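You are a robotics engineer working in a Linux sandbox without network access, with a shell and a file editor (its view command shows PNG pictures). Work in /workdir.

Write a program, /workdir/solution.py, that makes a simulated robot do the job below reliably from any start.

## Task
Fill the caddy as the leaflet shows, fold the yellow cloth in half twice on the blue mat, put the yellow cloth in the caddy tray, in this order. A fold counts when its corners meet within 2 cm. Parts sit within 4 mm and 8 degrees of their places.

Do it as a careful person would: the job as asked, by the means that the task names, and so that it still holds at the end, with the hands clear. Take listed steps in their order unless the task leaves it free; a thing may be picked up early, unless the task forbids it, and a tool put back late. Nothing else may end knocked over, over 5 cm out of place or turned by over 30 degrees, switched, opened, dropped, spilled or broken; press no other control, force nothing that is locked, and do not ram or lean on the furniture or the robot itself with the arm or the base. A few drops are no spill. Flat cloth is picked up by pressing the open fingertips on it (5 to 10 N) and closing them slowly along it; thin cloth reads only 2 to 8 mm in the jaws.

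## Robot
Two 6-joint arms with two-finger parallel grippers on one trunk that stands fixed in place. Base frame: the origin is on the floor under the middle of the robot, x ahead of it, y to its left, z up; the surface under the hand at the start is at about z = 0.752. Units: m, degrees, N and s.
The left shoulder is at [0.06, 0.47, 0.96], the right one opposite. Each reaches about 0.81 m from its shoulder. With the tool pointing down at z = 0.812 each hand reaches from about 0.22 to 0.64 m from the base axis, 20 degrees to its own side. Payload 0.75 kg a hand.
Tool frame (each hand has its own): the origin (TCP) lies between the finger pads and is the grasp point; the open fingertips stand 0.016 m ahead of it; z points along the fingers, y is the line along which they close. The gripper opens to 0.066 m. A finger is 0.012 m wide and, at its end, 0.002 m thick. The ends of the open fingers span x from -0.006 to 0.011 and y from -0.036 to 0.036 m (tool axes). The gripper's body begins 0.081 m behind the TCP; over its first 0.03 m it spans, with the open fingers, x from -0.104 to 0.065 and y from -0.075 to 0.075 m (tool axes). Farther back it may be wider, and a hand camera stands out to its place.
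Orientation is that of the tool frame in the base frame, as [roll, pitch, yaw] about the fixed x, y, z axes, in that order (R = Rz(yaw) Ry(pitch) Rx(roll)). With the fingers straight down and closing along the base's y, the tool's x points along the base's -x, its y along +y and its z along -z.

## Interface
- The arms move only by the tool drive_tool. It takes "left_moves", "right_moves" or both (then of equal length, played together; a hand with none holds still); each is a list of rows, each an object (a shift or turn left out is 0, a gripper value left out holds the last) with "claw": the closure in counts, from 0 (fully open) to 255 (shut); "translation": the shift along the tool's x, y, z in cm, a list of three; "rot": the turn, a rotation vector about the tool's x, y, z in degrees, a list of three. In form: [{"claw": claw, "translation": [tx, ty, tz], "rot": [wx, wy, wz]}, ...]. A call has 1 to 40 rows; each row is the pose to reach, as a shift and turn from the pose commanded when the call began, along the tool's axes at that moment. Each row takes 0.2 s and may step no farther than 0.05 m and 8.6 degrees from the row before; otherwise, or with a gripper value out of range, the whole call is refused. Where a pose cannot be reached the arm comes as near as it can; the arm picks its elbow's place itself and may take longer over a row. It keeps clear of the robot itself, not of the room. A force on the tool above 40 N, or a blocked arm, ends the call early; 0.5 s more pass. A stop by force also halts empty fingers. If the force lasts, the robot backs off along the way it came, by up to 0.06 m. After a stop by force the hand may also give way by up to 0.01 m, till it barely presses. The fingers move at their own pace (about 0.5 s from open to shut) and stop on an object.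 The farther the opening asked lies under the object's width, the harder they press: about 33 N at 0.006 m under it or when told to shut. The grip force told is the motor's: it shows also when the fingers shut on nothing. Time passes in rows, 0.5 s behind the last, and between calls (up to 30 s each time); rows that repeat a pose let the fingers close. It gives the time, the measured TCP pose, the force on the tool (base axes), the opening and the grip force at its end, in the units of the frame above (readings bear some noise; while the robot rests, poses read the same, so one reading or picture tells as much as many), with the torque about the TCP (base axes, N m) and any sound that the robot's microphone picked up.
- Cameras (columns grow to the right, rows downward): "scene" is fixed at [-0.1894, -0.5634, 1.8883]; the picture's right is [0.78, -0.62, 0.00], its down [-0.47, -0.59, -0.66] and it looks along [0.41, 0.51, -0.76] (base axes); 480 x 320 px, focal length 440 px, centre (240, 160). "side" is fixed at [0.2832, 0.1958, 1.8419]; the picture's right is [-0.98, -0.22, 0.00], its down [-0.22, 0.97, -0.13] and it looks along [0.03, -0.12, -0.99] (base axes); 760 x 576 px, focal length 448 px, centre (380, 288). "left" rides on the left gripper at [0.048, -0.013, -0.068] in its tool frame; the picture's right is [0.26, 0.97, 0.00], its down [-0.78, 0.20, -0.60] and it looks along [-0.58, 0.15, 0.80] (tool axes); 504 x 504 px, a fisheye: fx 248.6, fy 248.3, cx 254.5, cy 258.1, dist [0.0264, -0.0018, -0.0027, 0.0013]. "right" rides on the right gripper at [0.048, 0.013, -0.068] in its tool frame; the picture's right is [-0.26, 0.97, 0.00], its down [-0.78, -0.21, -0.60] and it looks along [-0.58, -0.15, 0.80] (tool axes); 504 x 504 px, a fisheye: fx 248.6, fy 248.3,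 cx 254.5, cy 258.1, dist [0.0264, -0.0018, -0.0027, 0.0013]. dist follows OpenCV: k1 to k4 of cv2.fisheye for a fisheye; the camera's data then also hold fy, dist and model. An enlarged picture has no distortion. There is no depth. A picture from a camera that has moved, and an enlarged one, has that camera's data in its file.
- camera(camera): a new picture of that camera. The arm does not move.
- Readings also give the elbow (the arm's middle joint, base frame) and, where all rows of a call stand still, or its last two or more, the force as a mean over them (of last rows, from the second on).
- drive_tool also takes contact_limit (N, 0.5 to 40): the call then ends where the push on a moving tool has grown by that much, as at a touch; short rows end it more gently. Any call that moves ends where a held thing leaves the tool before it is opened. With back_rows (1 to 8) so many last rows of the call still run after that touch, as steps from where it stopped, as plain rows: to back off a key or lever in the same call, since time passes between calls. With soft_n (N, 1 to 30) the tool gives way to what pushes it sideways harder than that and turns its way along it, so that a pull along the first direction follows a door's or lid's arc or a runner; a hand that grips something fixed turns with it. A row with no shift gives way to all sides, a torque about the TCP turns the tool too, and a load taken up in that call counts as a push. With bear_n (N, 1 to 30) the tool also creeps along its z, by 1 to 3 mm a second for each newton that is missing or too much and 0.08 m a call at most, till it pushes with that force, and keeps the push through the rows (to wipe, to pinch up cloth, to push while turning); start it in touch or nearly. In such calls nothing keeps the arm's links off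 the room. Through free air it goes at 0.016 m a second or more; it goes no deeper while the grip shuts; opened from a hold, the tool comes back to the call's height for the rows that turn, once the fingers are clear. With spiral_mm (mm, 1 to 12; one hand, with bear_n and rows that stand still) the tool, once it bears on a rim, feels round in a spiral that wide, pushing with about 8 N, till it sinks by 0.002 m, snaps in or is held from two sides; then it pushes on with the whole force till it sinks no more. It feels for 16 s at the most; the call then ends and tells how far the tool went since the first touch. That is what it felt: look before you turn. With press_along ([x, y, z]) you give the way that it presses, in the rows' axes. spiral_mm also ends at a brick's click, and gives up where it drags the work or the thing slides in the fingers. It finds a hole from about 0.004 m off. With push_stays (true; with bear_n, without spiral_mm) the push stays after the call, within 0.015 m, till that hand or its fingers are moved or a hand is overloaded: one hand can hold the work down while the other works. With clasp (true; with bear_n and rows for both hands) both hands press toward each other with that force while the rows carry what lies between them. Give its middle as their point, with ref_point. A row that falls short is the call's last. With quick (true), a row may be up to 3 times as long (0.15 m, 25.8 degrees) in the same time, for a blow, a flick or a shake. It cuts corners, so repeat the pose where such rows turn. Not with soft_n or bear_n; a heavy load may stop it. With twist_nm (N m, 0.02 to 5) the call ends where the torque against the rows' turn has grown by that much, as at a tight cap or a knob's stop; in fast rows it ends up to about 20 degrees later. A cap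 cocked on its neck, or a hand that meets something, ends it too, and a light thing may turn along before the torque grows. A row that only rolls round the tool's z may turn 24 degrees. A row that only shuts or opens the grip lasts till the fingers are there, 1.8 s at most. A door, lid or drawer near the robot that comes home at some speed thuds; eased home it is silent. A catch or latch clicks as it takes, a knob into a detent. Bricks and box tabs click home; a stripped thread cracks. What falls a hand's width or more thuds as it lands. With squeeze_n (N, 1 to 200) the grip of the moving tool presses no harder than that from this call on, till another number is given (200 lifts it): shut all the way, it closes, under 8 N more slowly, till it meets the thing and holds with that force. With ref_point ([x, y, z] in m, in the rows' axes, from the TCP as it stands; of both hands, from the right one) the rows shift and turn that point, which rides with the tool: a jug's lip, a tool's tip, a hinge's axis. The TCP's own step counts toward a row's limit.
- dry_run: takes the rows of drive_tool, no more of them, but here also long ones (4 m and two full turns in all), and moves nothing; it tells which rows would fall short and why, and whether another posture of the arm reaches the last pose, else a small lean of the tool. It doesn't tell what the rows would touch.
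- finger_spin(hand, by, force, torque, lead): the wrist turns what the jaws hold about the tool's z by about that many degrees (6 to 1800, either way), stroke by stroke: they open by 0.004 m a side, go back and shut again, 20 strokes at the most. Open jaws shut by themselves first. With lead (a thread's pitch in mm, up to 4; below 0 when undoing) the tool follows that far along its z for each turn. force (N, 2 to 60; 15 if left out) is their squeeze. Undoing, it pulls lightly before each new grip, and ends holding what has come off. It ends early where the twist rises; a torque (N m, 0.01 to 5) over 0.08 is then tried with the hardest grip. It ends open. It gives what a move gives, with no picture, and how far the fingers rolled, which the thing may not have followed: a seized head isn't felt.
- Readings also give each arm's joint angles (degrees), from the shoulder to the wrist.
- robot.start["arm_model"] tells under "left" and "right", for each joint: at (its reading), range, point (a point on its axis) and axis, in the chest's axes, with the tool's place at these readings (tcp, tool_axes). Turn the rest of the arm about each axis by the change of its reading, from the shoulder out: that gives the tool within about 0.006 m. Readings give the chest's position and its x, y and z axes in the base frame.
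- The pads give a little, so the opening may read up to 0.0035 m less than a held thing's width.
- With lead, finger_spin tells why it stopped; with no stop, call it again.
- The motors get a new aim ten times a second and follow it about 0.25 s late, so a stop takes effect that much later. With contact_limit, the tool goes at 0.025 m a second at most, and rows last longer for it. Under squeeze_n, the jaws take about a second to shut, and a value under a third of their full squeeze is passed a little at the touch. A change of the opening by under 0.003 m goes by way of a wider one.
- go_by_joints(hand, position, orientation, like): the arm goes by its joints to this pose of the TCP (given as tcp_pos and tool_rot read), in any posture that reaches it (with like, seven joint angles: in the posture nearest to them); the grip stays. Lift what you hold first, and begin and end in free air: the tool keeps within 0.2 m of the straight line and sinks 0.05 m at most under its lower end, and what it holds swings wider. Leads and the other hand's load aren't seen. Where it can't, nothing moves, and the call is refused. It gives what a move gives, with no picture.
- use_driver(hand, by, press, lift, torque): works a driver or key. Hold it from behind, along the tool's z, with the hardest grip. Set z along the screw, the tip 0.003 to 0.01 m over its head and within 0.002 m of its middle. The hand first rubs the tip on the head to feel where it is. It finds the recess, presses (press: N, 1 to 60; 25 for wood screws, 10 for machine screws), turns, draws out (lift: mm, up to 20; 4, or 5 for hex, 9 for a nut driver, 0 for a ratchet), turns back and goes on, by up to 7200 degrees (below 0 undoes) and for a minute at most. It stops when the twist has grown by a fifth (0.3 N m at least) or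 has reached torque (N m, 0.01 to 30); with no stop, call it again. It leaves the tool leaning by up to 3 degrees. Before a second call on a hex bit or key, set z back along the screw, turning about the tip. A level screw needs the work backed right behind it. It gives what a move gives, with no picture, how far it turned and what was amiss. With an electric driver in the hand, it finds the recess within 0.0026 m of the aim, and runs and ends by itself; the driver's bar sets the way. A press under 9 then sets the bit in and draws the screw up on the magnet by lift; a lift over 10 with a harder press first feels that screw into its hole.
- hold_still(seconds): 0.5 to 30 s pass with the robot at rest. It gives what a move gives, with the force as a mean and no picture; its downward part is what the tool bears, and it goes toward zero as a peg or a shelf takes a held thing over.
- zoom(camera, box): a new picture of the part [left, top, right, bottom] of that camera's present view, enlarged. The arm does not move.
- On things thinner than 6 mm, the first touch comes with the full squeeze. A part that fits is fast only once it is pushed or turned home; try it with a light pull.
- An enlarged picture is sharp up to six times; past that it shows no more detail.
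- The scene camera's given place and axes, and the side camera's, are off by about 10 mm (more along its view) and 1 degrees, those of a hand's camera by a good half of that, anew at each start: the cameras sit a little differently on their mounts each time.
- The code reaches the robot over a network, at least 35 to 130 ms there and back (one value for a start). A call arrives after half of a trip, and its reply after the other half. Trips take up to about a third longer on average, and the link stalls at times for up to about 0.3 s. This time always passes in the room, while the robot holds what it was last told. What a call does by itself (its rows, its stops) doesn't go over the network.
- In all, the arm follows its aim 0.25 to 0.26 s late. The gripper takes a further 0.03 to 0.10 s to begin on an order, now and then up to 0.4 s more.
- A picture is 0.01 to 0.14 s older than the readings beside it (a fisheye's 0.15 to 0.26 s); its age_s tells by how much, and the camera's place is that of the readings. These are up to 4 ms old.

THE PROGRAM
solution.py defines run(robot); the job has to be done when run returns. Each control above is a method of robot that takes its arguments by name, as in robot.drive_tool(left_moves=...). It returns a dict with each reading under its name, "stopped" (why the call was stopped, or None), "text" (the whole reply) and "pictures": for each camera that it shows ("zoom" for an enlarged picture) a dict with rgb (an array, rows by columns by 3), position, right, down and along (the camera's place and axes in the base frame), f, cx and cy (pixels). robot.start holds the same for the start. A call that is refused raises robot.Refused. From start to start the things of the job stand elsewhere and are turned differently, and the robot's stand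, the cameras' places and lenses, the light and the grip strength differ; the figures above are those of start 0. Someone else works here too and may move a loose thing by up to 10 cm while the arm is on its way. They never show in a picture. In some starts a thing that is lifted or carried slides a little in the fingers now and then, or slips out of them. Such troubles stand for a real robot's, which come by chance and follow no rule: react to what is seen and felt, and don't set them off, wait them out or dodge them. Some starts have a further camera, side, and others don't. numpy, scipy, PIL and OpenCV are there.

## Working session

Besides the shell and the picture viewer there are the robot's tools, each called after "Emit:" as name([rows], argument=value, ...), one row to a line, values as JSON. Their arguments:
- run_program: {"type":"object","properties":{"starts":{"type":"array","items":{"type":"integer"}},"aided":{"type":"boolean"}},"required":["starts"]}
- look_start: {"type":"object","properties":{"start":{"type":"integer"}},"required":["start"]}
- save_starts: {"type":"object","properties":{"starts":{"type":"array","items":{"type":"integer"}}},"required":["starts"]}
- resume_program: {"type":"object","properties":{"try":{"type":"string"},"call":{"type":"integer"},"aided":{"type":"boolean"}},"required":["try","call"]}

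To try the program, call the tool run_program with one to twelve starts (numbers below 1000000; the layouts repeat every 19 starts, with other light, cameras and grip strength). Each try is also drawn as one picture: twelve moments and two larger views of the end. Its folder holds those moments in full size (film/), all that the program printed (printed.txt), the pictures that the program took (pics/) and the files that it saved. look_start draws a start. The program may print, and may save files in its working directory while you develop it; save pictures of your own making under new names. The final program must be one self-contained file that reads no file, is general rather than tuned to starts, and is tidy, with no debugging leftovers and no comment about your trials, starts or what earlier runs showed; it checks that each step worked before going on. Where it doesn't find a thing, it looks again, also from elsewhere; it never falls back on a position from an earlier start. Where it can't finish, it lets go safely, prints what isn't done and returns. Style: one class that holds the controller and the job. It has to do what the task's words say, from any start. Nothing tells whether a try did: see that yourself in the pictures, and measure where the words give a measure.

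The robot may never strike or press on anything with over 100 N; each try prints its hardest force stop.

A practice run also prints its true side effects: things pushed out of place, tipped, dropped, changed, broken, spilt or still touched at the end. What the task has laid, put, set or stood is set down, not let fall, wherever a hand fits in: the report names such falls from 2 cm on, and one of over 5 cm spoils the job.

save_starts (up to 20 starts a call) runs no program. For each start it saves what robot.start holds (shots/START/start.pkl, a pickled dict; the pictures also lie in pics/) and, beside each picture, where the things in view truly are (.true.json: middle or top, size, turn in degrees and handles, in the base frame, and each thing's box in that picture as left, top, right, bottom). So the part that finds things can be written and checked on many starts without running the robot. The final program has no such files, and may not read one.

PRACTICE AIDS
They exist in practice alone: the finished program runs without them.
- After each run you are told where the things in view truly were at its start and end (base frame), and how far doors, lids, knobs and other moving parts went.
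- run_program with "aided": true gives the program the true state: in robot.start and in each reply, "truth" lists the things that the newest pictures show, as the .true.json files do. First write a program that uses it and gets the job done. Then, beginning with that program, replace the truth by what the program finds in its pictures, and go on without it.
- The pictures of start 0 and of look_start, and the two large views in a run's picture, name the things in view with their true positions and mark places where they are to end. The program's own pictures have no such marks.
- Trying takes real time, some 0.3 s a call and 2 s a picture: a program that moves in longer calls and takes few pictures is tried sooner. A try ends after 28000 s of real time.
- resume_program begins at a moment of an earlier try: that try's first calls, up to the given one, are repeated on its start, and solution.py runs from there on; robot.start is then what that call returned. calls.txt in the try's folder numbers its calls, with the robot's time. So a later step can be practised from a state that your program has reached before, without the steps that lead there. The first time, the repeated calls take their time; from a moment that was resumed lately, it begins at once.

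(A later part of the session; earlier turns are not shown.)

Emit:
run_program(starts=[284,285,286,287,288,289,290,291,292,293,294,295], aided=true)

```text
start 284: the program ran to its end; ended at 810 s after 415 calls; force stops 0; side effects: none; picture: runs/049_start284/film.png
truly, at the start (base frame, m): screen mist bottle middle [0.467, 0.236, 0.808], turned 46.0 degrees; dusting brush middle [0.317, 0.398, 0.796], turned 86.0 degrees; swab box middle [0.29, 0.506, 0.79], turned 117.0 degrees; lens pen middle [0.34, 0.5, 0.796], turned -83.0 degrees; dropper bottle middle [0.372, 0.375, 0.793], turned -39.0 degrees; yellow cloth middle [0.508, 0.421, 0.769], its own corners [[0.396, 0.459, 0.757], [0.432, 0.383, 0.751], [0.561, 0.335, 0.751], [0.571, 0.525, 0.751]], 34% lying open; blue mat top [0.42, 0.09, 0.752], turned -90.0 degrees; caddy tray top [0.355, -0.22, 0.754], turned -90.0 degrees; cleaning caddy middle [0.383, -0.22, 0.767], turned -90.0 degrees
truly, at the end (base frame, m): screen mist bottle middle [0.483, -0.143, 0.81], turned 4.0 degrees; dusting brush middle [0.483, -0.188, 0.8], turned 38.0 degrees; swab box middle [0.482, -0.229, 0.794], turned 0.0 degrees; lens pen middle [0.482, -0.266, 0.8], turned 76.0 degrees; dropper bottle middle [0.483, -0.3, 0.797], turned -91.0 degrees; yellow cloth middle [0.434, 0.139, 0.763], its own corners [[0.346, 0.162, 0.76], [0.424, 0.298, 0.78], [0.36, 0.114, 0.757], [0.483, -0.047, 0.753]], 35% lying open; blue mat top [0.42, 0.09, 0.752], turned -90.0 degrees; caddy tray top [0.355, -0.22, 0.754], turned -90.0 degrees; cleaning caddy middle [0.383, -0.22, 0.767], turned -90.0 degrees; leaflet middle [0.793, 0.108, 0.883], turned -85.0 degrees

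start 285: the program ran to its end; ended at 726 s after 458 calls; force stops 0; side effects: none; picture: runs/049_start285/film.png
truly, at the start (base frame, m): screen mist bottle middle [0.328, 0.282, 0.806], turned -40.0 degrees; dusting brush middle [0.457, 0.287, 0.796], turned 64.0 degrees; swab box middle [0.379, 0.444, 0.79], turned 41.0 degrees; lens pen middle [0.291, 0.385, 0.796], turned -103.0 degrees; dropper bottle middle [0.282, 0.342, 0.793], turned -98.0 degrees; yellow cloth middle [0.582, 0.351, 0.767], its own corners [[0.47, 0.416, 0.751], [0.478, 0.312, 0.751], [0.663, 0.249, 0.751], [0.667, 0.454, 0.751]], 38% lying open; blue mat top [0.47, 0.04, 0.752], turned -90.0 degrees; caddy tray top [0.405, -0.27, 0.754], turned -90.0 degrees; cleaning caddy middle [0.433, -0.27, 0.767], turned -90.0 degrees
truly, at the end (base frame, m): screen mist bottle middle [0.533, -0.193, 0.81], turned -99.0 degrees; dusting brush middle [0.532, -0.237, 0.8], turned 32.0 degrees; swab box middle [0.534, -0.278, 0.794], turned -1.0 degrees; lens pen middle [0.533, -0.315, 0.8], turned -73.0 degrees; dropper bottle middle [0.532, -0.349, 0.797], turned -127.0 degrees; yellow cloth middle [0.4, -0.265, 0.759], its own corners [[0.333, -0.189, 0.756], [0.337, -0.195, 0.763], [0.331, -0.206, 0.76], [0.335, -0.187, 0.757]], 25% lying open; blue mat top [0.47, 0.04, 0.752], turned -90.0 degrees; caddy tray top [0.405, -0.269, 0.754], turned -90.0 degrees; cleaning caddy middle [0.433, -0.269, 0.767], turned -90.0 degrees

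start 286: the program ran to its end; ended at 743 s after 440 calls; force stops 0; side effects: none; picture: runs/049_start286/film.png
truly, at the start (base frame, m): screen mist bottle middle [0.451, 0.296, 0.806], turned -11.0 degrees; dusting brush middle [0.399, 0.148, 0.798], turned -103.0 degrees; swab box middle [0.361, 0.344, 0.79], turned 110.0 degrees; lens pen middle [0.292, 0.3, 0.796], turned -77.0 degrees; dropper bottle middle [0.359, 0.263, 0.793], turned -81.0 degrees; yellow cloth middle [0.555, 0.356, 0.767], its own corners [[0.454, 0.421, 0.751], [0.464, 0.313, 0.751], [0.621, 0.26, 0.751], [0.624, 0.382, 0.805]], 30% lying open; blue mat top [0.47, 0.04, 0.752], turned -90.0 degrees; caddy tray top [0.405, -0.27, 0.754], turned -90.0 degrees; cleaning caddy middle [0.433, -0.27, 0.767], turned -90.0 degrees
truly, at the end (base frame, m): screen mist bottle middle [0.533, -0.194, 0.81], turned -73.0 degrees; dusting brush middle [0.534, -0.237, 0.8], turned -118.0 degrees; swab box middle [0.533, -0.277, 0.794], turned 90.0 degrees; lens pen middle [0.533, -0.314, 0.8], turned -76.0 degrees; dropper bottle middle [0.532, -0.349, 0.797], turned -95.0 degrees; yellow cloth middle [0.398, -0.274, 0.758], its own corners [[0.333, -0.201, 0.755], [0.34, -0.209, 0.772], [0.338, -0.191, 0.761], [0.341, -0.191, 0.76]], 27% lying open; blue mat top [0.47, 0.04, 0.752], turned -90.0 degrees; caddy tray top [0.405, -0.27, 0.754], turned -90.0 degrees; cleaning caddy middle [0.433, -0.27, 0.767], turned -90.0 degrees

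start 287: the program ran to its end; ended at 903 s after 525 calls; force stops 0; side effects: none; picture: runs/049_start287/film.png
truly, at the start (base frame, m): screen mist bottle middle [0.309, 0.08, 0.808], turned -50.0 degrees; dusting brush middle [0.448, 0.271, 0.796], turned 77.0 degrees; swab box middle [0.318, 0.345, 0.79], turned -116.0 degrees; lens pen middle [0.499, 0.448, 0.796], turned -114.0 degrees; dropper bottle middle [0.386, 0.315, 0.793], turned 125.0 degrees; yellow cloth middle [0.582, 0.351, 0.767], its own corners [[0.47, 0.416, 0.751], [0.478, 0.311, 0.751], [0.663, 0.248, 0.751], [0.667, 0.454, 0.751]], 38% lying open; blue mat top [0.47, 0.04, 0.752], turned -90.0 degrees; caddy tray top [0.405, -0.27, 0.754], turned -90.0 degrees; cleaning caddy middle [0.433, -0.27, 0.767], turned -90.0 degrees
truly, at the end (base frame, m): screen mist bottle middle [0.533, -0.194, 0.81], turned -80.0 degrees; dusting brush middle [0.533, -0.237, 0.8], turned 46.0 degrees; swab box middle [0.532, -0.279, 0.794], turned -180.0 degrees; lens pen middle [0.533, -0.314, 0.8], turned -144.0 degrees; dropper bottle middle [0.534, -0.35, 0.797], turned 110.0 degrees; yellow cloth middle [0.398, -0.263, 0.759], its own corners [[0.334, -0.203, 0.77], [0.335, -0.185, 0.759], [0.333, -0.188, 0.758], [0.332, -0.187, 0.755]], 26% lying open; blue mat top [0.47, 0.04, 0.752], turned -90.0 degrees; caddy tray top [0.405, -0.271, 0.754], turned -90.0 degrees; cleaning caddy middle [0.433, -0.271, 0.767], turned -90.0 degrees

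start 288: the program ran to its end; ended at 1025 s after 574 calls; force stops 0; side effects: none; picture: runs/049_start288/film.png
truly, at the start (base frame, m): screen mist bottle middle [0.319, 0.275, 0.806], turned 108.0 degrees; dusting brush middle [0.279, 0.461, 0.796], turned -12.0 degrees; swab box middle [0.307, 0.341, 0.79], turned 126.0 degrees; lens pen middle [0.364, 0.424, 0.796], turned -70.0 degrees; dropper bottle middle [0.374, 0.321, 0.793], turned -69.0 degrees; yellow cloth middle [0.585, 0.385, 0.767], its own corners [[0.476, 0.425, 0.757], [0.505, 0.346, 0.751], [0.647, 0.308, 0.751], [0.627, 0.471, 0.769]], 32% lying open; blue mat top [0.47, 0.04, 0.752], turned -90.0 degrees; caddy tray top [0.405, -0.27, 0.754], turned -90.0 degrees; cleaning caddy middle [0.433, -0.27, 0.767], turned -90.0 degrees
truly, at the end (base frame, m): screen mist bottle middle [0.532, -0.194, 0.81], turned 63.0 degrees; dusting brush middle [0.534, -0.238, 0.8], turned -73.0 degrees; swab box middle [0.532, -0.279, 0.794], turned 90.0 degrees; lens pen middle [0.532, -0.316, 0.8], turned -84.0 degrees; dropper bottle middle [0.533, -0.351, 0.797], turned -83.0 degrees; yellow cloth middle [0.401, -0.263, 0.758], its own corners [[0.334, -0.189, 0.755], [0.339, -0.203, 0.774], [0.335, -0.185, 0.767], [0.346, -0.197, 0.758]], 26% lying open; blue mat top [0.47, 0.04, 0.752], turned -90.0 degrees; caddy tray top [0.405, -0.27, 0.754], turned -90.0 degrees; cleaning caddy middle [0.433, -0.27, 0.767], turned -90.0 degrees

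start 289: the program ran to its end; ended at 883 s after 519 calls; force stops 0; side effects: none; picture: runs/049_start289/film.png
truly, at the start (base frame, m): screen mist bottle middle [0.397, 0.139, 0.808], turned -129.0 degrees; dusting brush middle [0.408, 0.43, 0.796], turned 9.0 degrees; swab box middle [0.342, 0.28, 0.79], turned -170.0 degrees; lens pen middle [0.348, 0.427, 0.796], turned -99.0 degrees; dropper bottle middle [0.309, 0.351, 0.793], turned 77.0 degrees; yellow cloth middle [0.568, 0.377, 0.768], its own corners [[0.455, 0.386, 0.757], [0.493, 0.346, 0.751], [0.642, 0.327, 0.751], [0.588, 0.479, 0.774]], 28% lying open; blue mat top [0.47, 0.04, 0.752], turned -90.0 degrees; caddy tray top [0.405, -0.27, 0.754], turned -90.0 degrees; cleaning caddy middle [0.433, -0.27, 0.767], turned -90.0 degrees
truly, at the end (base frame, m): screen mist bottle middle [0.533, -0.194, 0.81], turned -176.0 degrees; dusting brush middle [0.533, -0.237, 0.8], turned -36.0 degrees; swab box middle [0.533, -0.279, 0.794], turned 89.0 degrees; lens pen middle [0.531, -0.316, 0.8], turned -122.0 degrees; dropper bottle middle [0.532, -0.349, 0.797], turned 46.0 degrees; yellow cloth middle [0.434, 0.039, 0.767], its own corners [[0.37, 0.163, 0.753], [0.411, -0.009, 0.757], [0.476, -0.062, 0.759], [0.362, 0.012, 0.753]], 27% lying open; blue mat top [0.47, 0.04, 0.752], turned -90.0 degrees; caddy tray top [0.404, -0.269, 0.754], turned -90.0 degrees; cleaning caddy middle [0.432, -0.27, 0.767], turned -90.0 degrees; leaflet middle [0.809, -0.028, 0.883], turned -98.0 degrees

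start 290: the program ran to its end; ended at 702 s after 427 calls; force stops 0; side effects: none; picture: runs/049_start290/film.png
truly, at the start (base frame, m): screen mist bottle middle [0.352, 0.346, 0.806], turned 40.0 degrees; dusting brush middle [0.432, 0.201, 0.798], turned 20.0 degrees; swab box middle [0.32, 0.443, 0.79], turned 56.0 degrees; lens pen middle [0.459, 0.452, 0.796], turned -94.0 degrees; dropper bottle middle [0.412, 0.281, 0.793], turned 120.0 degrees; yellow cloth middle [0.546, 0.359, 0.771], its own corners [[0.448, 0.422, 0.761], [0.464, 0.308, 0.751], [0.607, 0.245, 0.751], [0.543, 0.381, 0.806]], 27% lying open; blue mat top [0.47, 0.04, 0.752], turned -90.0 degrees; caddy tray top [0.405, -0.27, 0.754], turned -90.0 degrees; cleaning caddy middle [0.433, -0.27, 0.767], turned -90.0 degrees
truly, at the end (base frame, m): screen mist bottle middle [0.532, -0.194, 0.81], turned -21.0 degrees; dusting brush middle [0.532, -0.238, 0.8], turned -10.0 degrees; swab box middle [0.532, -0.279, 0.794], turned 0.0 degrees; lens pen middle [0.533, -0.315, 0.8], turned -120.0 degrees; dropper bottle middle [0.532, -0.351, 0.797], turned 92.0 degrees; yellow cloth middle [0.404, -0.276, 0.759], its own corners [[0.335, -0.197, 0.755], [0.337, -0.214, 0.765], [0.333, -0.217, 0.759], [0.345, -0.196, 0.757]], 27% lying open; blue mat top [0.47, 0.04, 0.752], turned -90.0 degrees; caddy tray top [0.405, -0.271, 0.754], turned -90.0 degrees; cleaning caddy middle [0.433, -0.271, 0.767], turned -90.0 degrees

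start 291: the program ran to its end; ended at 747 s after 462 calls; force stops 0; side effects: none; picture: runs/049_start291/film.png
truly, at the start (base frame, m): screen mist bottle middle [0.437, 0.314, 0.806], turned 14.0 degrees; dusting brush middle [0.35, 0.344, 0.796], turned 71.0 degrees; swab box middle [0.427, 0.429, 0.79], turned -172.0 degrees; lens pen middle [0.49, 0.274, 0.796], turned -92.0 degrees; dropper bottle middle [0.278, 0.436, 0.793], turned -10.0 degrees; yellow cloth middle [0.563, 0.367, 0.765], its own corners [[0.469, 0.422, 0.751], [0.485, 0.322, 0.751], [0.628, 0.254, 0.751], [0.522, 0.437, 0.754]], 27% lying open; blue mat top [0.47, 0.04, 0.752], turned -90.0 degrees; caddy tray top [0.405, -0.27, 0.754], turned -90.0 degrees; cleaning caddy middle [0.433, -0.27, 0.767], turned -90.0 degrees
truly, at the end (base frame, m): screen mist bottle middle [0.532, -0.194, 0.81], turned -47.0 degrees; dusting brush middle [0.532, -0.237, 0.8], turned 39.0 degrees; swab box middle [0.532, -0.279, 0.794], turned 89.0 degrees; lens pen middle [0.532, -0.315, 0.8], turned -91.0 degrees; dropper bottle middle [0.531, -0.349, 0.797], turned -41.0 degrees; yellow cloth middle [0.399, -0.266, 0.758], its own corners [[0.332, -0.193, 0.755], [0.338, -0.208, 0.77], [0.33, -0.201, 0.758], [0.334, -0.188, 0.759]], 26% lying open; blue mat top [0.47, 0.04, 0.752], turned -90.0 degrees; caddy tray top [0.405, -0.27, 0.754], turned -90.0 degrees; cleaning caddy middle [0.433, -0.27, 0.767], turned -90.0 degrees

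start 292: the program ran to its end; ended at 771 s after 407 calls; force stops 0; side effects: none; picture: runs/049_start292/film.png
truly, at the start (base frame, m): screen mist bottle middle [0.328, 0.137, 0.808], turned -43.0 degrees; dusting brush middle [0.274, 0.294, 0.796], turned -72.0 degrees; swab box middle [0.334, 0.259, 0.79], turned -111.0 degrees; lens pen middle [0.464, 0.374, 0.796], turned -89.0 degrees; dropper bottle middle [0.396, 0.299, 0.793], turned 156.0 degrees; yellow cloth middle [0.565, 0.364, 0.767], its own corners [[0.459, 0.416, 0.759], [0.502, 0.349, 0.751], [0.641, 0.293, 0.751], [0.637, 0.472, 0.751]], 27% lying open; blue mat top [0.47, 0.04, 0.752], turned -90.0 degrees; caddy tray top [0.405, -0.27, 0.754], turned -90.0 degrees; cleaning caddy middle [0.433, -0.27, 0.767], turned -90.0 degrees
truly, at the end (base frame, m): screen mist bottle middle [0.532, -0.195, 0.81], turned -74.0 degrees; dusting brush middle [0.532, -0.238, 0.8], turned -88.0 degrees; swab box middle [0.532, -0.279, 0.794], turned 179.0 degrees; lens pen middle [0.532, -0.316, 0.8], turned -106.0 degrees; dropper bottle middle [0.532, -0.349, 0.797], turned 127.0 degrees; yellow cloth middle [0.487, 0.117, 0.761], its own corners [[0.505, -0.073, 0.791], [0.431, 0.12, 0.759], [0.496, 0.309, 0.768], [0.427, 0.123, 0.766]], 30% lying open; blue mat top [0.47, 0.04, 0.752], turned -90.0 degrees; caddy tray top [0.405, -0.27, 0.754], turned -90.0 degrees; cleaning caddy middle [0.433, -0.27, 0.767], turned -90.0 degrees; leaflet middle [0.869, -0.003, 0.883], turned -99.0 degrees

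start 293: the program ran to its end; ended at 827 s after 477 calls; force stops 0; side effects: none; picture: runs/049_start293/film.png
truly, at the start (base frame, m): screen mist bottle middle [0.318, 0.285, 0.806], turned -52.0 degrees; dusting brush middle [0.434, 0.362, 0.796], turned 101.0 degrees; swab box middle [0.309, 0.443, 0.79], turned -109.0 degrees; lens pen middle [0.374, 0.301, 0.796], turned -69.0 degrees; dropper bottle middle [0.351, 0.185, 0.795], turned -131.0 degrees; yellow cloth middle [0.582, 0.351, 0.767], its own corners [[0.47, 0.416, 0.751], [0.478, 0.311, 0.751], [0.663, 0.248, 0.751], [0.667, 0.454, 0.751]], 38% lying open; blue mat top [0.47, 0.04, 0.752], turned -90.0 degrees; caddy tray top [0.405, -0.27, 0.754], turned -90.0 degrees; cleaning caddy middle [0.433, -0.27, 0.767], turned -90.0 degrees
truly, at the end (base frame, m): screen mist bottle middle [0.532, -0.195, 0.81], turned -111.0 degrees; dusting brush middle [0.532, -0.238, 0.8], turned 70.0 degrees; swab box middle [0.534, -0.279, 0.794], turned 180.0 degrees; lens pen middle [0.532, -0.315, 0.8], turned -70.0 degrees; dropper bottle middle [0.532, -0.35, 0.797], turned -145.0 degrees; yellow cloth middle [0.498, 0.108, 0.765], its own corners [[0.42, 0.158, 0.753], [0.532, 0.239, 0.753], [0.427, 0.036, 0.755], [0.503, -0.072, 0.765]], 31% lying open; blue mat top [0.47, 0.04, 0.752], turned -90.0 degrees; caddy tray top [0.405, -0.27, 0.754], turned -90.0 degrees; cleaning caddy middle [0.433, -0.27, 0.767], turned -90.0 degrees; leaflet middle [0.784, 0.016, 0.883], turned -89.0 degrees

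start 294: the program ran to its end; ended at 845 s after 493 calls; force stops 0; side effects: none; picture: runs/049_start294/film.png
truly, at the start (base frame, m): screen mist bottle middle [0.329, 0.314, 0.806], turned 25.0 degrees; dusting brush middle [0.288, 0.4, 0.796], turned -148.0 degrees; swab box middle [0.272, 0.264, 0.79], turned 23.0 degrees; lens pen middle [0.276, 0.343, 0.796], turned -79.0 degrees; dropper bottle middle [0.355, 0.259, 0.793], turned 159.0 degrees; yellow cloth middle [0.568, 0.346, 0.768], its own corners [[0.46, 0.405, 0.753], [0.487, 0.303, 0.751], [0.605, 0.237, 0.751], [0.634, 0.371, 0.788]], 29% lying open; blue mat top [0.47, 0.04, 0.752], turned -90.0 degrees; caddy tray top [0.405, -0.27, 0.754], turned -90.0 degrees; cleaning caddy middle [0.433, -0.27, 0.767], turned -90.0 degrees
truly, at the end (base frame, m): screen mist bottle middle [0.533, -0.195, 0.81], turned -17.0 degrees; dusting brush middle [0.532, -0.238, 0.8], turned -149.0 degrees; swab box middle [0.534, -0.28, 0.794], turned -1.0 degrees; lens pen middle [0.532, -0.316, 0.8], turned -79.0 degrees; dropper bottle middle [0.534, -0.35, 0.797], turned 155.0 degrees; yellow cloth middle [0.496, 0.098, 0.763], its own corners [[0.554, 0.07, 0.764], [0.48, -0.07, 0.753], [0.524, 0.022, 0.762], [0.45, 0.254, 0.78]], 38% lying open; blue mat top [0.47, 0.04, 0.752], turned -90.0 degrees; caddy tray top [0.405, -0.27, 0.754], turned -90.0 degrees; cleaning caddy middle [0.433, -0.27, 0.767], turned -90.0 degrees; leaflet middle [0.853, 0.04, 0.883], turned -94.0 degrees

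start 295: the program ran to its end; ended at 466 s after 264 calls; force stops 0; side effects: none; picture: runs/049_start295/film.png
truly, at the start (base frame, m): screen mist bottle middle [0.403, 0.138, 0.808], turned -22.0 degrees; dusting brush middle [0.422, 0.327, 0.796], turned 44.0 degrees; swab box middle [0.335, 0.204, 0.792], turned -7.0 degrees; lens pen middle [0.332, 0.379, 0.796], turned -97.0 degrees; dropper bottle middle [0.283, 0.397, 0.793], turned 42.0 degrees; yellow cloth middle [0.556, 0.401, 0.768], its own corners [[0.439, 0.462, 0.751], [0.469, 0.364, 0.751], [0.645, 0.335, 0.751], [0.61, 0.493, 0.751]], 33% lying open; blue mat top [0.47, 0.09, 0.752], turned -90.0 degrees; caddy tray top [0.405, -0.22, 0.754], turned -90.0 degrees; cleaning caddy middle [0.433, -0.22, 0.767], turned -90.0 degrees
truly, at the end (base frame, m): screen mist bottle middle [0.533, -0.145, 0.81], turned -67.0 degrees; dusting brush middle [0.327, 0.016, 0.798], turned 2.0 degrees; swab box middle [0.338, -0.079, 0.775], turned -82.0 degrees; lens pen middle [0.332, 0.379, 0.796], turned -97.0 degrees; dropper bottle middle [0.283, 0.397, 0.793], turned 42.0 degrees; yellow cloth middle [0.556, 0.401, 0.768], its own corners [[0.439, 0.462, 0.751], [0.469, 0.364, 0.751], [0.645, 0.335, 0.751], [0.61, 0.493, 0.751]], 33% lying open; blue mat top [0.47, 0.09, 0.752], turned -90.0 degrees; caddy tray top [0.405, -0.22, 0.754], turned -90.0 degrees; cleaning caddy middle [0.433, -0.22, 0.767], turned -90.0 degrees
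```

```bash
cd /workdir; tail -40 runs/049_start295/out.txt | cut -c1-260; for s in 285 286 287 288 290 291; do echo "== $s"; awk '/VARIANT/{f=1} f' runs/049_start$s/out.txt | grep -v "peek\|shots\|  look\|^TIP" | awk '/fold_once -> \(True/{f=1} f||/VARIANT/' | cut -c1-170; done | head -330
```

```text
 297.2 next_step swab box -> (None, None, 'from', [146.0, -325.0, 763.0], 'LYING') p46
 320.5 survey -> None p51
 320.5 next_step swab box -> (None, None, 'from', [57.0, -327.0, 763.0], 'LYING') p51
 343.7 survey -> None p56
 343.7 next_step swab box -> (None, None, 'from', [57.0, -334.0, 763.0], 'LYING') p56
 366.7 survey -> None p61
 366.7 next_step swab box -> (None, None, 'from', [56.0, -328.0, 763.0], 'LYING') p61
 390.0 survey -> None p66
 390.0 next_step swab box -> (None, None, 'from', [56.0, -328.0, 763.0], 'LYING') p66
 396.2 survey -> None p67
 396.2 next_step swab box -> ('right', [-140.0, -90.0, 752.0], 'from', [98.0, -420.0, 763.0], 'LYING') p67
 410.5 pick right swab box -> (False, [63.0, -308.0, 890.0], 87, None, 0.0478) p70
 410.5 next_step swab box -> ('right', [64.0, -316.0, 754.0], 'from', [67.0, -285.0, 754.0], 'up') p70
 418.7 pick right swab box -> (False, [69.0, -285.0, 867.0], -253, None, 0.0478) p73
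 418.7 next_step swab box -> ('right', [64.0, -316.0, 754.0], 'from', [62.0, -303.0, 784.0], 'up') p73
 427.2 pick right swab box -> (False, [64.0, -301.0, 888.0], 83, None, 0.0478) p76
 427.2 next_step swab box -> ('right', [64.0, -316.0, 754.0], 'from', [68.0, -286.0, 754.0], 'up') p76
 444.7 pick right swab box -> (True, [66.0, -285.0, 816.0], -267, [0.0, 0.0, 61.9], 0.021) p80
 446.9 check_grasp right swab box -> sc 0.47 gap 20.9 foot [ 7.1  0.8 95.5] tilt [-2.7 -0.3] err [  0.3  19.1 -57.3] T24 p81
 450.1 check_grasp right swab box -> sc 0.41 gap 21.1 foot [ 9.1  1.6 94.9] tilt [-3.4 -0.5] err [  0.8  21.2 -56.8] T21 p82
 450.1 enter_socket swab box -> (False, [-0.0, 0.6, 0.1]) p82
 455.6 check_grasp right swab box -> sc 0.47 gap 21.1 foot [10.1  1.6 93.8] tilt [-4.  -0.5] err [  0.8  20.6 -54.8] T20 p83
 462.7 let_go right swab box -> [-142.4, -92.3, 747.7] p83
 465.7 locate_caddy -> ([-36.5, -309.4, 750.0], np.float64(0.08)) p84
 465.7 in_socket swab box -> False p84
 465.7 insert swab box -> (np.False_, 0.18, [63.5, -317.3, 754.0]) p84
Traceback (most recent call last):
  File "solution.py", line 1959, in run
    try: j = Dbg.begin(robot, globals().get('CK')); experiment(j)
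                                                    ~~~~~~~~~~^^^
  File "solution.py", line 2073, in experiment
    j.get_ready();j.fill_caddy();j.park(*HANDS);j.checkpoint('filled');j.dump();os.rename('log.pkl','items.pkl');del j.pics[:]
                  ~~~~~~~~~~~~^^
  File "solution.py", line 1496, in fill_caddy
    self.place(item)
    ~~~~~~~~~~^^^^^^
  File "solution.py", line 1472, in place
    raise RuntimeError(f"the {item.name} could not be put into its socket")
RuntimeError: the swab box could not be put into its socket

== 285
VARIANT 285 stack 0.004 bias 0.001 stow 0.021
 514.1 fold_once -> (True, [([-136, 213], 101), ([-151, -76], 104)], 'held', [104, 98], [0.3, 0.3]) p11
  cloth fold_once [[-138, 215, 751], [-154, -76, 753], [-157, -74, 759], [-131, 209, 754]] d [291, 290, 10, 7, 286, 284] 0.52 0.761
SHAPE True [286.0, 142.0, 297.0, 139.0] 4.4 [-76.0, 66.0]
REL one L (7,-6,3) R (-3,2,6)
SEEN l [0, 0] 1
 527.6 even_corner left -> 5 p15
REL one L (7,-6,3) R (-3,2,6)
SEEN r [0, 0] 0
 545.4 stroke right -> [3, 6] p17
REL one L (7,-6,3) R (-2,6,7)
SEEN r [0, 4] 0
 550.9 even_corner right -> 7 p19
 550.9 even_strip -> True p19
   stopped 568.5 stopped in row 2 (left hand): the held thing left the tool; the commanded pose is now the 
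 571.6 scoop left -> (True, [-87.0, -80.0], 87, 'tilt', 13, 0.0023, 33.0, 'slip', [2, 1, -4, -1, 0, 0], (0.027, 0.004)) p21
REL _grip L (7,-6,2) R (-9,12,14)
REL _side L (7,-6,2) R (9,0,-22)
BARED 0.00
REL _held (7,-6,2) (-2,-10,10) (7,-10,12) max 17
 586.5 fold_again -> True p25
  cloth fold_again [[-138, 215, 751], [-136, 205, 761], [-140, 205, 760], [-131, 209, 753]] d [14, 14, 9, 4, 10, 12] 0.27 0.778
REL fold_again (7,-6,2) (-2,-10,9) (2,-10,10) max 14
SHAPE True [143.0, 149.0, 147.0, 141.0] 5.0 [-69.0, 139.0]
REL raw (7,-6,2) (-2,-10,9) (2,-10,10) max 14
SEEN l [4, 13] 2
 609.4 scoop left -> (True, [-76.0, 65.0], 88, 'tilt', 12, 0.004, 32.9, 'slip', [-1, -1, -2, 0, 0, 0], (0.021, 0.006)) p30
REL _grip (7,-6,2) (-1,-10,9) (1,-10,10) max 14
REL _held (6,-6,2) (-5,-26,2) (-3,-25,6) max 26
  cloth draw_folded [[-134, 99, 754], [-138, 74, 760], [-139, 73, 756], [-128, 92, 756]] d [26, 27, 9, 4, 21, 22] 0.27 0.774
REL draw_folded (6,-7,2) (-5,-26,2) (-4,-25,6) max 26
 615.5 draw_in -> [2.0, 4.0] p32
SHAPE True [156.0, 145.0, 156.0, 141.0] 5.4 [-63.0, 19.0]
REL raw (6,-7,2) (-5,-26,2) (-4,-25,6) max 26
SEEN l [-3, 25] 1
 632.5 stroke left -> [9, 18] p36
REL raw (9,-6,2) (-4,-18,4) (2,-9,8) max 18
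SEEN l [5, 8] 2
 638.1 even_corner left -> 9 p38
 640.6 even_square -> (True, np.False_, [1.0, 16.0]) p40
 645.6 locate_caddy -> ([-37.2, -308.7, 750.0], np.float64(-0.06)) p41
 659.5 scoop right -> (True, [-67.0, -49.0], 88, 'tilt', 12, 0.0045, 32.6, 'slip', [-2, 0, 1, -3, -2, -2], (0.021, 0.006)) p42
REL _grip (9,-6,1) (-3,-19,4) (0,-17,6) max 19
REL _held (5,-5,2) (0,-26,3) (2,-23,7) max 26
  cloth draw_folded [[-138, -232, 755], [-136, -254, 762], [-138, -257, 758], [-133, -236, 757]] d [23, 25, 7, 5, 19, 22] 0.27 0.772
REL draw_folded (5,-4,2) (0,-25,3) (2,-22,7) max 25
 669.0 stow -> None p44
SHAPE True [158.0, 145.0, 160.0, 140.0] 3.6 [-65.0, -310.0]
REL raw (5,-4,2) (0,-25,3) (2,-22,7) max 25
SEEN r [3, 22] 2
 682.4 stroke right -> [4, 16] p48
REL raw (2,2,0) (-1,-23,1) (3,-16,5) max 25
SEEN r [5, 19] 2
 693.7 stroke right -> [3, 10] p50
REL raw (2,1,1) (-2,-22,3) (4,-14,6) max 23
SEEN r [6, 16] 2
 696.3 even_corner right -> 17 p52
 707.7 stroke right -> [0, 20] p54
REL raw (2,2,0) (-2,-16,4) (4,-3,7) max 18
SEEN r [7, 6] 2
 719.0 stroke right -> [1, -4] p56
REL raw (2,2,1) (-2,-17,4) (4,-6,7) max 19
SEEN r [7, 8] 2
 721.6 even_corner right -> 10 p58
 724.0 even_square -> (True, np.False_, [-1.0, 12.0]) p60
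  cloth end [[-137, -229, 756], [-133, -235, 763], [-139, -246, 760], [-135, -227, 757]] d [10, 18, 3, 13, 10, 20] 0.25 0.779
REL end (2,2,1) (-2,-17,4) (4,-6,7) max 19
== 286
VARIANT 286 stack 0.0034 bias 0.0025 stow 0.021
 554.6 fold_once -> (True, [([-133, 220], 97), ([-142, -62], 107)], 'held', [105, 94], [0.5, 0.3]) p12
  cloth fold_once [[-141, 221, 751], [-152, -69, 753], [-145, -65, 761], [-130, 223, 771]] d [290, 286, 23, 11, 293, 289] 0.5 0.772
SHAPE True [298.0, 135.0, 304.0, 134.0] 7.9 [-73.0, 74.0]
REL one L (11,2,20) R (7,4,8)
SEEN l [9, -3] 3
 578.3 stroke left -> [-9, -1] p16
REL one L (9,3,17) R (6,5,9)
SEEN l [6, -1] 2
 581.0 even_corner left -> 9 p18
REL one L (9,3,17) R (6,5,9)
SEEN r [6, 4] 3
 588.0 even_corner right -> 9 p20
 588.0 even_strip -> True p20
   stopped 610.8 stopped in row 2 (left hand): the held thing left the tool; the commanded pose is now the 
 614.2 scoop left -> (True, [-84.0, -73.0], 87, 'tilt', 11, 0.0025, 23.7, 'slip', [-1, 1, -3, -4, -4, -5], (0.027, 0.0034)) p22
REL _grip L (8,1,16) R (-16,10,29)
REL _side L (7,-2,15) R (16,31,-33)
BARED 0.00
REL _held (5,0,8) (-3,-9,6) (15,-13,18) max 26
 629.8 fold_again -> True p26
  cloth fold_again [[-148, 221, 751], [-139, 209, 771], [-152, 213, 754], [-144, 221, 756]] d [25, 9, 6, 22, 20, 12] 0.26 0.771
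REL fold_again (4,0,5) (-4,-8,3) (9,-12,20) max 25
SHAPE True [143.0, 145.0, 142.0, 146.0] 6.9 [-74.0, 145.0]
REL raw (4,0,5) (-4,-8,3) (9,-12,20) max 25
SEEN l [13, 10] 8
   stopped 649.7 stopped in row 2 (left hand): the held thing left the tool; the commanded pose is now the 
 654.2 scoop left -> (True, [-74.0, 72.0], 90, 'tilt', 11, 0.0016, 29.8, 'slip', [-2, -3, -1, 0, -5, -6], (0.021, 0.006)) p31
REL _grip (5,3,6) (-3,-5,2) (9,-18,20) max 28
REL _held (5,1,6) (-1,-6,4) (7,-34,20) max 40
  cloth draw_folded [[-134, 109, 753], [-127, 76, 773], [-135, 104, 757], [-129, 111, 759]] d [39, 6, 8, 33, 38, 9] 0.27 0.777
REL draw_folded (5,2,6) (-1,-5,4) (7,-33,20) max 39
 661.4 draw_in -> [6.0, 0.0] p33
SHAPE True [157.0, 134.0, 144.0, 144.0] 8.7 [-66.0, 26.0]
REL raw (5,2,6) (-1,-5,4) (7,-33,20) max 39
SEEN l [9, 33] 6
 680.0 stroke left -> [2, 29] p37
REL raw (9,15,1) (4,16,2) (5,-1,17) max 23
SEEN l [3, 16] 4
 685.7 even_corner left -> 15 p39
 688.4 even_square -> (True, np.False_, [0.0, 0.0]) p41
 693.7 locate_caddy -> ([-37.6, -308.8, 750.0], np.float64(-0.04)) p42
 712.6 scoop right -> (True, [-70.0, -38.0], 89, 'tilt', 12, 0.0033, 30.2, 'slip', [3, 1, -6, -7, -7, -6], (0.021, 0.006)) p43
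REL _grip (9,15,2) (5,14,3) (5,-7,17) max 26
REL _held (8,10,6) (5,9,7) (8,-10,18) max 23
  cloth draw_folded [[-137, -241, 755], [-129, -251, 773], [-132, -232, 762], [-129, -231, 761]] d [22, 12, 14, 22, 23, 3] 0.27 0.773
REL draw_folded (8,10,6) (5,9,7) (8,-10,18) max 23
 722.8 stow -> None p45
SHAPE True [148.0, 150.0, 146.0, 144.0] 11.2 [-69.0, -314.0]
REL raw (8,10,6) (5,9,7) (8,-10,18) max 23
SEEN r [9, 16] 2
 735.8 stroke right -> [0, -2] p49
REL raw (8,10,5) (5,10,6) (7,-8,17) max 21
SEEN r [8, 16] 1
 738.2 even_corner right -> 17 p51
 740.9 even_square -> (True, np.False_, [0.0, 3.0]) p53
  cloth end [[-137, -241, 755], [-130, -249, 772], [-132, -231, 761], [-129, -231, 760]] d [20, 13, 14, 21, 22, 3] 0.27 0.772
REL end (8,10,5) (5,10,6) (7,-8,17) max 21
== 287
VARIANT 287 stack 0.004 bias 0.0025 stow 0.021
 718.2 fold_once -> (True, [([-145, 197], 133), ([-147, -90], 111)], 'held', [104, 108], [0.1, 0.9]) p29
  cloth fold_once [[-152, -91, 753], [-153, -94, 766], [-151, 196, 764], [-152, 196, 751]] d [13, 287, 287, 290, 290, 13] 0.5 0.766
SHAPE True [298.0, 139.0, 293.0, 141.0] 4.8 [-82.0, 50.0]
REL one L (1,0,13) R (-1,-3,13)
SEEN l [0, 4] 0
 732.0 even_corner left -> 8 p33
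REL one L (1,0,13) R (-1,-3,13)
SEEN r [0, 0] 0
 749.9 stroke right -> [8, 9] p35
REL one L (1,0,13) R (4,4,16)
SEEN r [-1, 3] 1
 755.3 even_corner right -> 7 p37
 755.3 even_strip -> True p37
   stopped 775.9 stopped in row 2 (left hand): the held thing left the tool; the commanded pose is now the 
 779.1 scoop left -> (True, [-85.0, -93.0], 88, 'tilt', 19, 0.0028, 23.3, 'slip', [0, -3, -5, -3, -1, -1], (0.027, 0.004)) p39
REL _grip L (1,-1,13) R (-11,10,22)
REL _side L (0,-2,13) R (28,28,-32)
BARED 0.00
REL _held (-1,-2,9) (3,3,10) (11,-15,28) max 33
 794.3 fold_again -> True p43
  cloth fold_again [[-141, 188, 773], [-150, 202, 755], [-153, 196, 755], [-152, 200, 751]] d [24, 23, 27, 7, 5, 6] 0.26 0.773
REL fold_again (-1,-4,4) (2,2,4) (11,-12,22) max 27
SHAPE True [148.0, 144.0, 145.0, 141.0] 4.4 [-80.0, 126.0]
REL raw (-1,-4,4) (2,2,4) (11,-12,22) max 27
SEEN l [13, 10] 6
   stopped 813.7 stopped in row 2 (left hand): the held thing left the tool; the commanded pose is now the 
 818.3 scoop left -> (True, [-82.0, 53.0], 90, 'tilt', 11, 0.002, 22.9, 'slip', [-1, -1, -4, 0, -1, -3], (0.021, 0.006)) p48
REL _grip (-1,-3,3) (3,3,3) (5,-13,20) max 24
REL _held (-2,-4,3) (1,1,3) (3,-28,17) max 32
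  cloth draw_folded [[-141, 85, 770], [-142, 114, 756], [-145, 109, 756], [-144, 112, 753]] d [32, 28, 32, 6, 4, 4] 0.27 0.776
REL draw_folded (-1,-3,3) (2,2,3) (3,-27,17) max 32
 824.5 draw_in -> [1.0, 5.0] p50
SHAPE True [156.0, 138.0, 146.0, 140.0] 4.3 [-76.0, 33.0]
REL raw (-1,-3,3) (2,2,3) (3,-27,17) max 32
SEEN l [4, 26] 5
 841.3 stroke left -> [1, 16] p54
REL raw (0,-1,2) (2,7,2) (-3,-9,16) max 21
SEEN l [-1, 15] 1
 847.0 even_corner left -> 15 p56
 849.2 even_square -> (True, np.False_, [0.0, 1.0]) p58
 854.3 locate_caddy -> ([-37.3, -309.5, 750.0], np.float64(0.32)) p59
   stopped 869.5 stopped in row 2 (right hand): the held thing left the tool; the commanded pose is now the
 872.6 scoop right -> (True, [-76.0, -37.0], 89, 'tilt', 12, 0.0021, 23.0, 'slip', [0, -1, -3, -4, -3, -3], (0.021, 0.006)) p60
REL _grip (0,-2,3) (1,3,4) (-2,-18,16) max 24
REL _held (0,-2,3) (3,0,4) (-4,-31,17) max 35
  cloth draw_folded [[-142, -260, 772], [-136, -228, 759], [-138, -231, 758], [-138, -229, 755]] d [35, 32, 36, 4, 5, 4] 0.27 0.775
REL draw_folded (0,-2,3) (2,1,4) (-4,-31,17) max 35
 882.4 stow -> None p62
SHAPE True [159.0, 136.0, 147.0, 143.0] 9.2 [-66.0, -306.0]
REL raw (0,-2,3) (2,1,4) (-4,-31,17) max 35
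SEEN r [-4, 29] 2
 895.8 stroke right -> [8, 14] p66
REL raw (1,-1,3) (3,2,4) (2,-16,15) max 22
SEEN r [2, 17] 2
 898.6 even_corner right -> 16 p68
 901.0 even_square -> (True, np.False_, [8.0, 5.0]) p70
  cloth end [[-136, -243, 770], [-135, -225, 759], [-137, -228, 758], [-138, -227, 755]] d [21, 19, 22, 4, 5, 3] 0.26 0.775
REL end (1,-1,3) (3,2,4) (2,-16,15) max 22
== 288
VARIANT 288 stack 0.0034 bias 0.001 stow 0.027
 542.9 fold_once -> (True, [([-137, 216], 95), ([-134, -64], 119)], 'held', [104, 94], [0.5, 0.5]) p13
  cloth fold_once [[-143, 219, 752], [-152, -66, 753], [-142, -68, 766], [-138, 210, 755]] d [285, 287, 11, 16, 276, 278] 0.49 0.769
SHAPE True [281.0, 135.0, 301.0, 141.0] 9.0 [-77.0, 69.0]
REL one L (5,-9,3) R (10,-2,13)
SEEN l [6, 0] 6
 557.1 even_corner left -> 8 p17
REL one L (5,-9,3) R (10,-2,13)
SEEN r [46, 1] 0
 578.0 stroke right -> [14, 8] p19
REL one L (4,-9,3) R (15,-2,21)
SEEN r [15, -2] 10
 596.1 stroke right -> [13, 10] p21
REL one L (4,-10,3) R (12,-5,14)
SEEN r [10, -1] 4
 614.3 stroke right -> [14, 12] p23
REL one L (4,-11,3) R (17,-5,13)
SEEN r [14, -3] 3
 631.1 stroke right -> [14, 12] p25
REL one L (4,-11,3) R (20,-4,15)
SEEN r [16, -2] 4
 636.6 even_corner right -> 17 p27
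 636.6 even_strip -> True p27
   stopped 655.0 stopped in row 2 (left hand): the held thing left the tool; the commanded pose is now the 
 660.0 scoop left -> (True, [-84.0, -76.0], 84, 'tilt', 11, 0.0018, 32.8, 'slip', [2, 1, -1, 2, 1, -1], (0.027, 0.0034)) p29
REL _grip L (4,-11,3) R (4,2,15)
REL _held L (4,-11,3) R (8,-2,15)
 665.0 fold_again -> False p31
  cloth fold_again [[-143, 220, 752], [-149, -66, 753], [-147, -69, 761], [-139, 209, 755]] d [286, 289, 12, 9, 275, 278] 0.49 0.766
REL fold_again L (4,-11,3) R (2,-3,8)
SHAPE True [286.0, 132.0, 296.0, 140.0] 6.5 [-75.0, 69.0]
REL one L (4,-11,3) R (2,-3,8)
SEEN l [5, 0] 5
 671.0 even_corner left -> 8 p35
REL one L (4,-11,3) R (2,-3,8)
SEEN r [3, 0] 2
 690.5 stroke right -> [12, 9] p37
REL one L (4,-11,3) R (4,-2,7)
SEEN r [4, 0] 2
 711.1 stroke right -> [13, 7] p39
REL one L (4,-11,3) R (11,-3,15)
SEEN r [9, -1] 3
 729.6 stroke right -> [12, 8] p41
REL one L (4,-10,3) R (13,0,15)
SEEN r [11, -1] 4
 748.3 stroke right -> [13, 7] p43
REL one L (4,-10,3) R (16,-4,13)
SEEN r [14, -3] 4
 753.9 even_corner right -> 16 p45
 753.9 even_strip -> True p45
   stopped 776.7 stopped in row 2 (left hand): the held thing left the tool; the commanded pose is now the 
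 780.1 scoop left -> (True, [-78.0, -73.0], 84, 'tilt', 12, 0.0018, 33.2, 'slip', [2, 1, -2, -2, 0, 0], (0.028, 0.0039)) p47
REL _grip L (4,-11,3) R (-1,-2,25)
REL _held L (4,-11,3) R (-1,-1,28)
 785.1 fold_again -> False p49
  cloth fold_again [[-142, 219, 752], [-140, -66, 753], [-148, -74, 764], [-138, 208, 755]] d [285, 293, 12, 16, 274, 282] 0.5 0.768
REL fold_again L (4,-11,3) R (-8,-8,11)
SHAPE True [295.0, 124.0, 300.0, 139.0] 9.5 [-77.0, 66.0]
REL one L (4,-11,3) R (-8,-8,11)
SEEN l [5, 1] 4
 791.1 even_corner left -> 8 p53
REL one L (4,-11,3) R (-8,-8,11)
SEEN r [0, 0] 2
 809.0 stroke right -> [9, 14] p55
REL one L (4,-11,3) R (2,-1,8)
SEEN r [2, 0] 2
 829.1 stroke right -> [13, 8] p57
REL one L (4,-11,3) R (8,5,12)
SEEN r [7, 4] 3
 849.9 stroke right -> [12, 3] p59
REL one L (4,-11,3) R (15,0,12)
SEEN r [13, 0] 6
 869.2 stroke right -> [13, 7] p61
REL one L (4,-11,3) R (17,0,13)
SEEN r [15, 0] 7
 875.5 even_corner right -> 15 p63
 875.5 even_strip -> True p63
 898.2 scoop left -> (True, [-84.0, -66.0], 83, 'tilt', 9, 0.0026, 32.7, 'slip', [1, 1, 0, 2, 0, 0], (0.03, 0.0039)) p65
REL _grip L (4,-11,3) R (-15,0,19)
REL _side L (4,-11,3) R (17,23,-10)
BARED 0.00
REL _held (5,-11,1) (-1,-3,19) (5,-12,24) max 27
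 915.1 fold_again -> True p69
  cloth fold_again [[-142, 220, 751], [-142, 206, 772], [-145, 218, 764], [-137, 209, 752]] d [25, 14, 12, 15, 21, 17] 0.25 0.772
REL fold_again (5,-11,1) (-3,-2,13) (0,-14,21) max 25
SHAPE True [146.0, 147.0, 151.0, 138.0] 5.6 [-74.0, 145.0]
REL raw (5,-11,1) (-3,-2,13) (0,-14,21) max 25
SEEN l [0, 11] 4
 940.7 scoop left -> (True, [-76.0, 69.0], 89, 'tilt', 12, 0.0034, 9.1, 'slip', [-5, -1, 1, 0, 0, 0], (0.027, 0.006)) p74
REL _grip (5,-11,1) (-3,-2,12) (0,-15,23) max 27
REL _held (5,-11,2) (-1,-4,14) (3,-21,20) max 29
  cloth draw_folded [[-132, 104, 753], [-130, 82, 774], [-133, 100, 767], [-127, 93, 755]] d [30, 15, 12, 20, 22, 15] 0.26 0.774
REL draw_folded (5,-11,2) (-1,-4,14) (2,-22,21) max 30
 947.3 draw_in -> [1.0, 1.0] p76
SHAPE True [148.0, 142.0, 146.0, 141.0] 5.4 [-65.0, 23.0]
REL raw (5,-11,2) (-1,-4,14) (2,-22,21) max 30
SEEN l [0, 17] 3
 965.7 stroke left -> [5, 11] p80
REL raw (8,-11,2) (-1,2,11) (4,-9,19) max 21
SEEN l [2, 8] 3
 971.5 even_corner left -> 8 p82
 974.0 even_square -> (True, np.False_, [0.0, 1.0]) p84
 979.5 locate_caddy -> ([-37.2, -309.1, 750.0], np.float64(0.09)) p85
 997.6 scoop right -> (True, [-69.0, -47.0], 87, 'tilt', 11, 0.0083, 27.2, 'slip', [-3, 1, 1, -4, -5, -4], (0.027, 0.006)) p86
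REL _grip (8,-11,2) (-1,2,11) (3,-12,19) max 22
REL _held (8,-9,2) (0,-1,15) (4,-19,20) max 27
  cloth draw_folded [[-136, -231, 755], [-132, -250, 774], [-137, -231, 770], [-128, -240, 757]] d [27, 15, 12, 20, 20, 18] 0.25 0.775
REL draw_folded (8,-9,2) (-1,0,15) (4,-19,19) max 27
1007.5 stow -> None p88
SHAPE True [153.0, 142.0, 133.0, 146.0] 8.8 [-64.0, -310.0]
REL raw (8,-9,2) (-1,0,15) (4,-19,19) max 27
SEEN r [2, 15] 3
1022.0 stroke right -> [2, 6] p92
REL raw (12,-8,3) (1,4,12) (5,-14,19) max 24
SEEN r [2, 15] 3
1024.7 even_corner right -> 15 p94
Traceback (most recent call last):
  File "solution.py", line 1959, in run
    try: j = Dbg.begin(robot, globals().get('CK')); experiment(j)
                                                    ~~~~~~~~~~^^^
  File "solution.py", line 2074, in experiment
    variants(j);cl(j,tag='start');j.fold_and_stow();j.park(*HANDS);rel(j,'end')
                                  ~~~~~~~~~~~~~~~^^
  File "solution.py", line 1890, in fold_and_stow
    if self.next_cloth_step(attempt):
       ~~~~~~~~~~~~~~~~~~~~^^^^^^^^^
  File "solution.py", line 1873, in next_cloth_step
    corners = self.even_strip(corners) if self.folds == 1 else self.even_square(corners)
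                                                               ~~~~~~~~~~~~~~~~^^^^^^^^^
  File "solution.py", line 1967, in f
    r=base(self,*a,**k);say('%6.1f'%self.now['time_s'],name,*[getattr(x,'name',x) for x in a if isinstance(x,(str,SimpleNamespace))],'->',fmt(self,r,*a) if fmt else r,'p%
  File "solution.py", line 1764, in even_square
    picture, rim = self.find_cloth(0.3)
                   ~~~~~~~~~~~~~~~^^^^^
  File "solution.py", line 2080, in fc
    if j.now['time_s']-j.t0>(640 if a and a[0]<0.35 else 400): raise TimeoutError
                                                               ^^^^^^^^^^^^^^^^^^
TimeoutError

== 290
VARIANT 290 stack 0.0034 bias 0.0025 stow 0.027
 532.2 fold_once -> (True, [([-141, 212], 100), ([-155, -75], 119)], 'held', [102, 94], [0.4, 0.5]) p11
```

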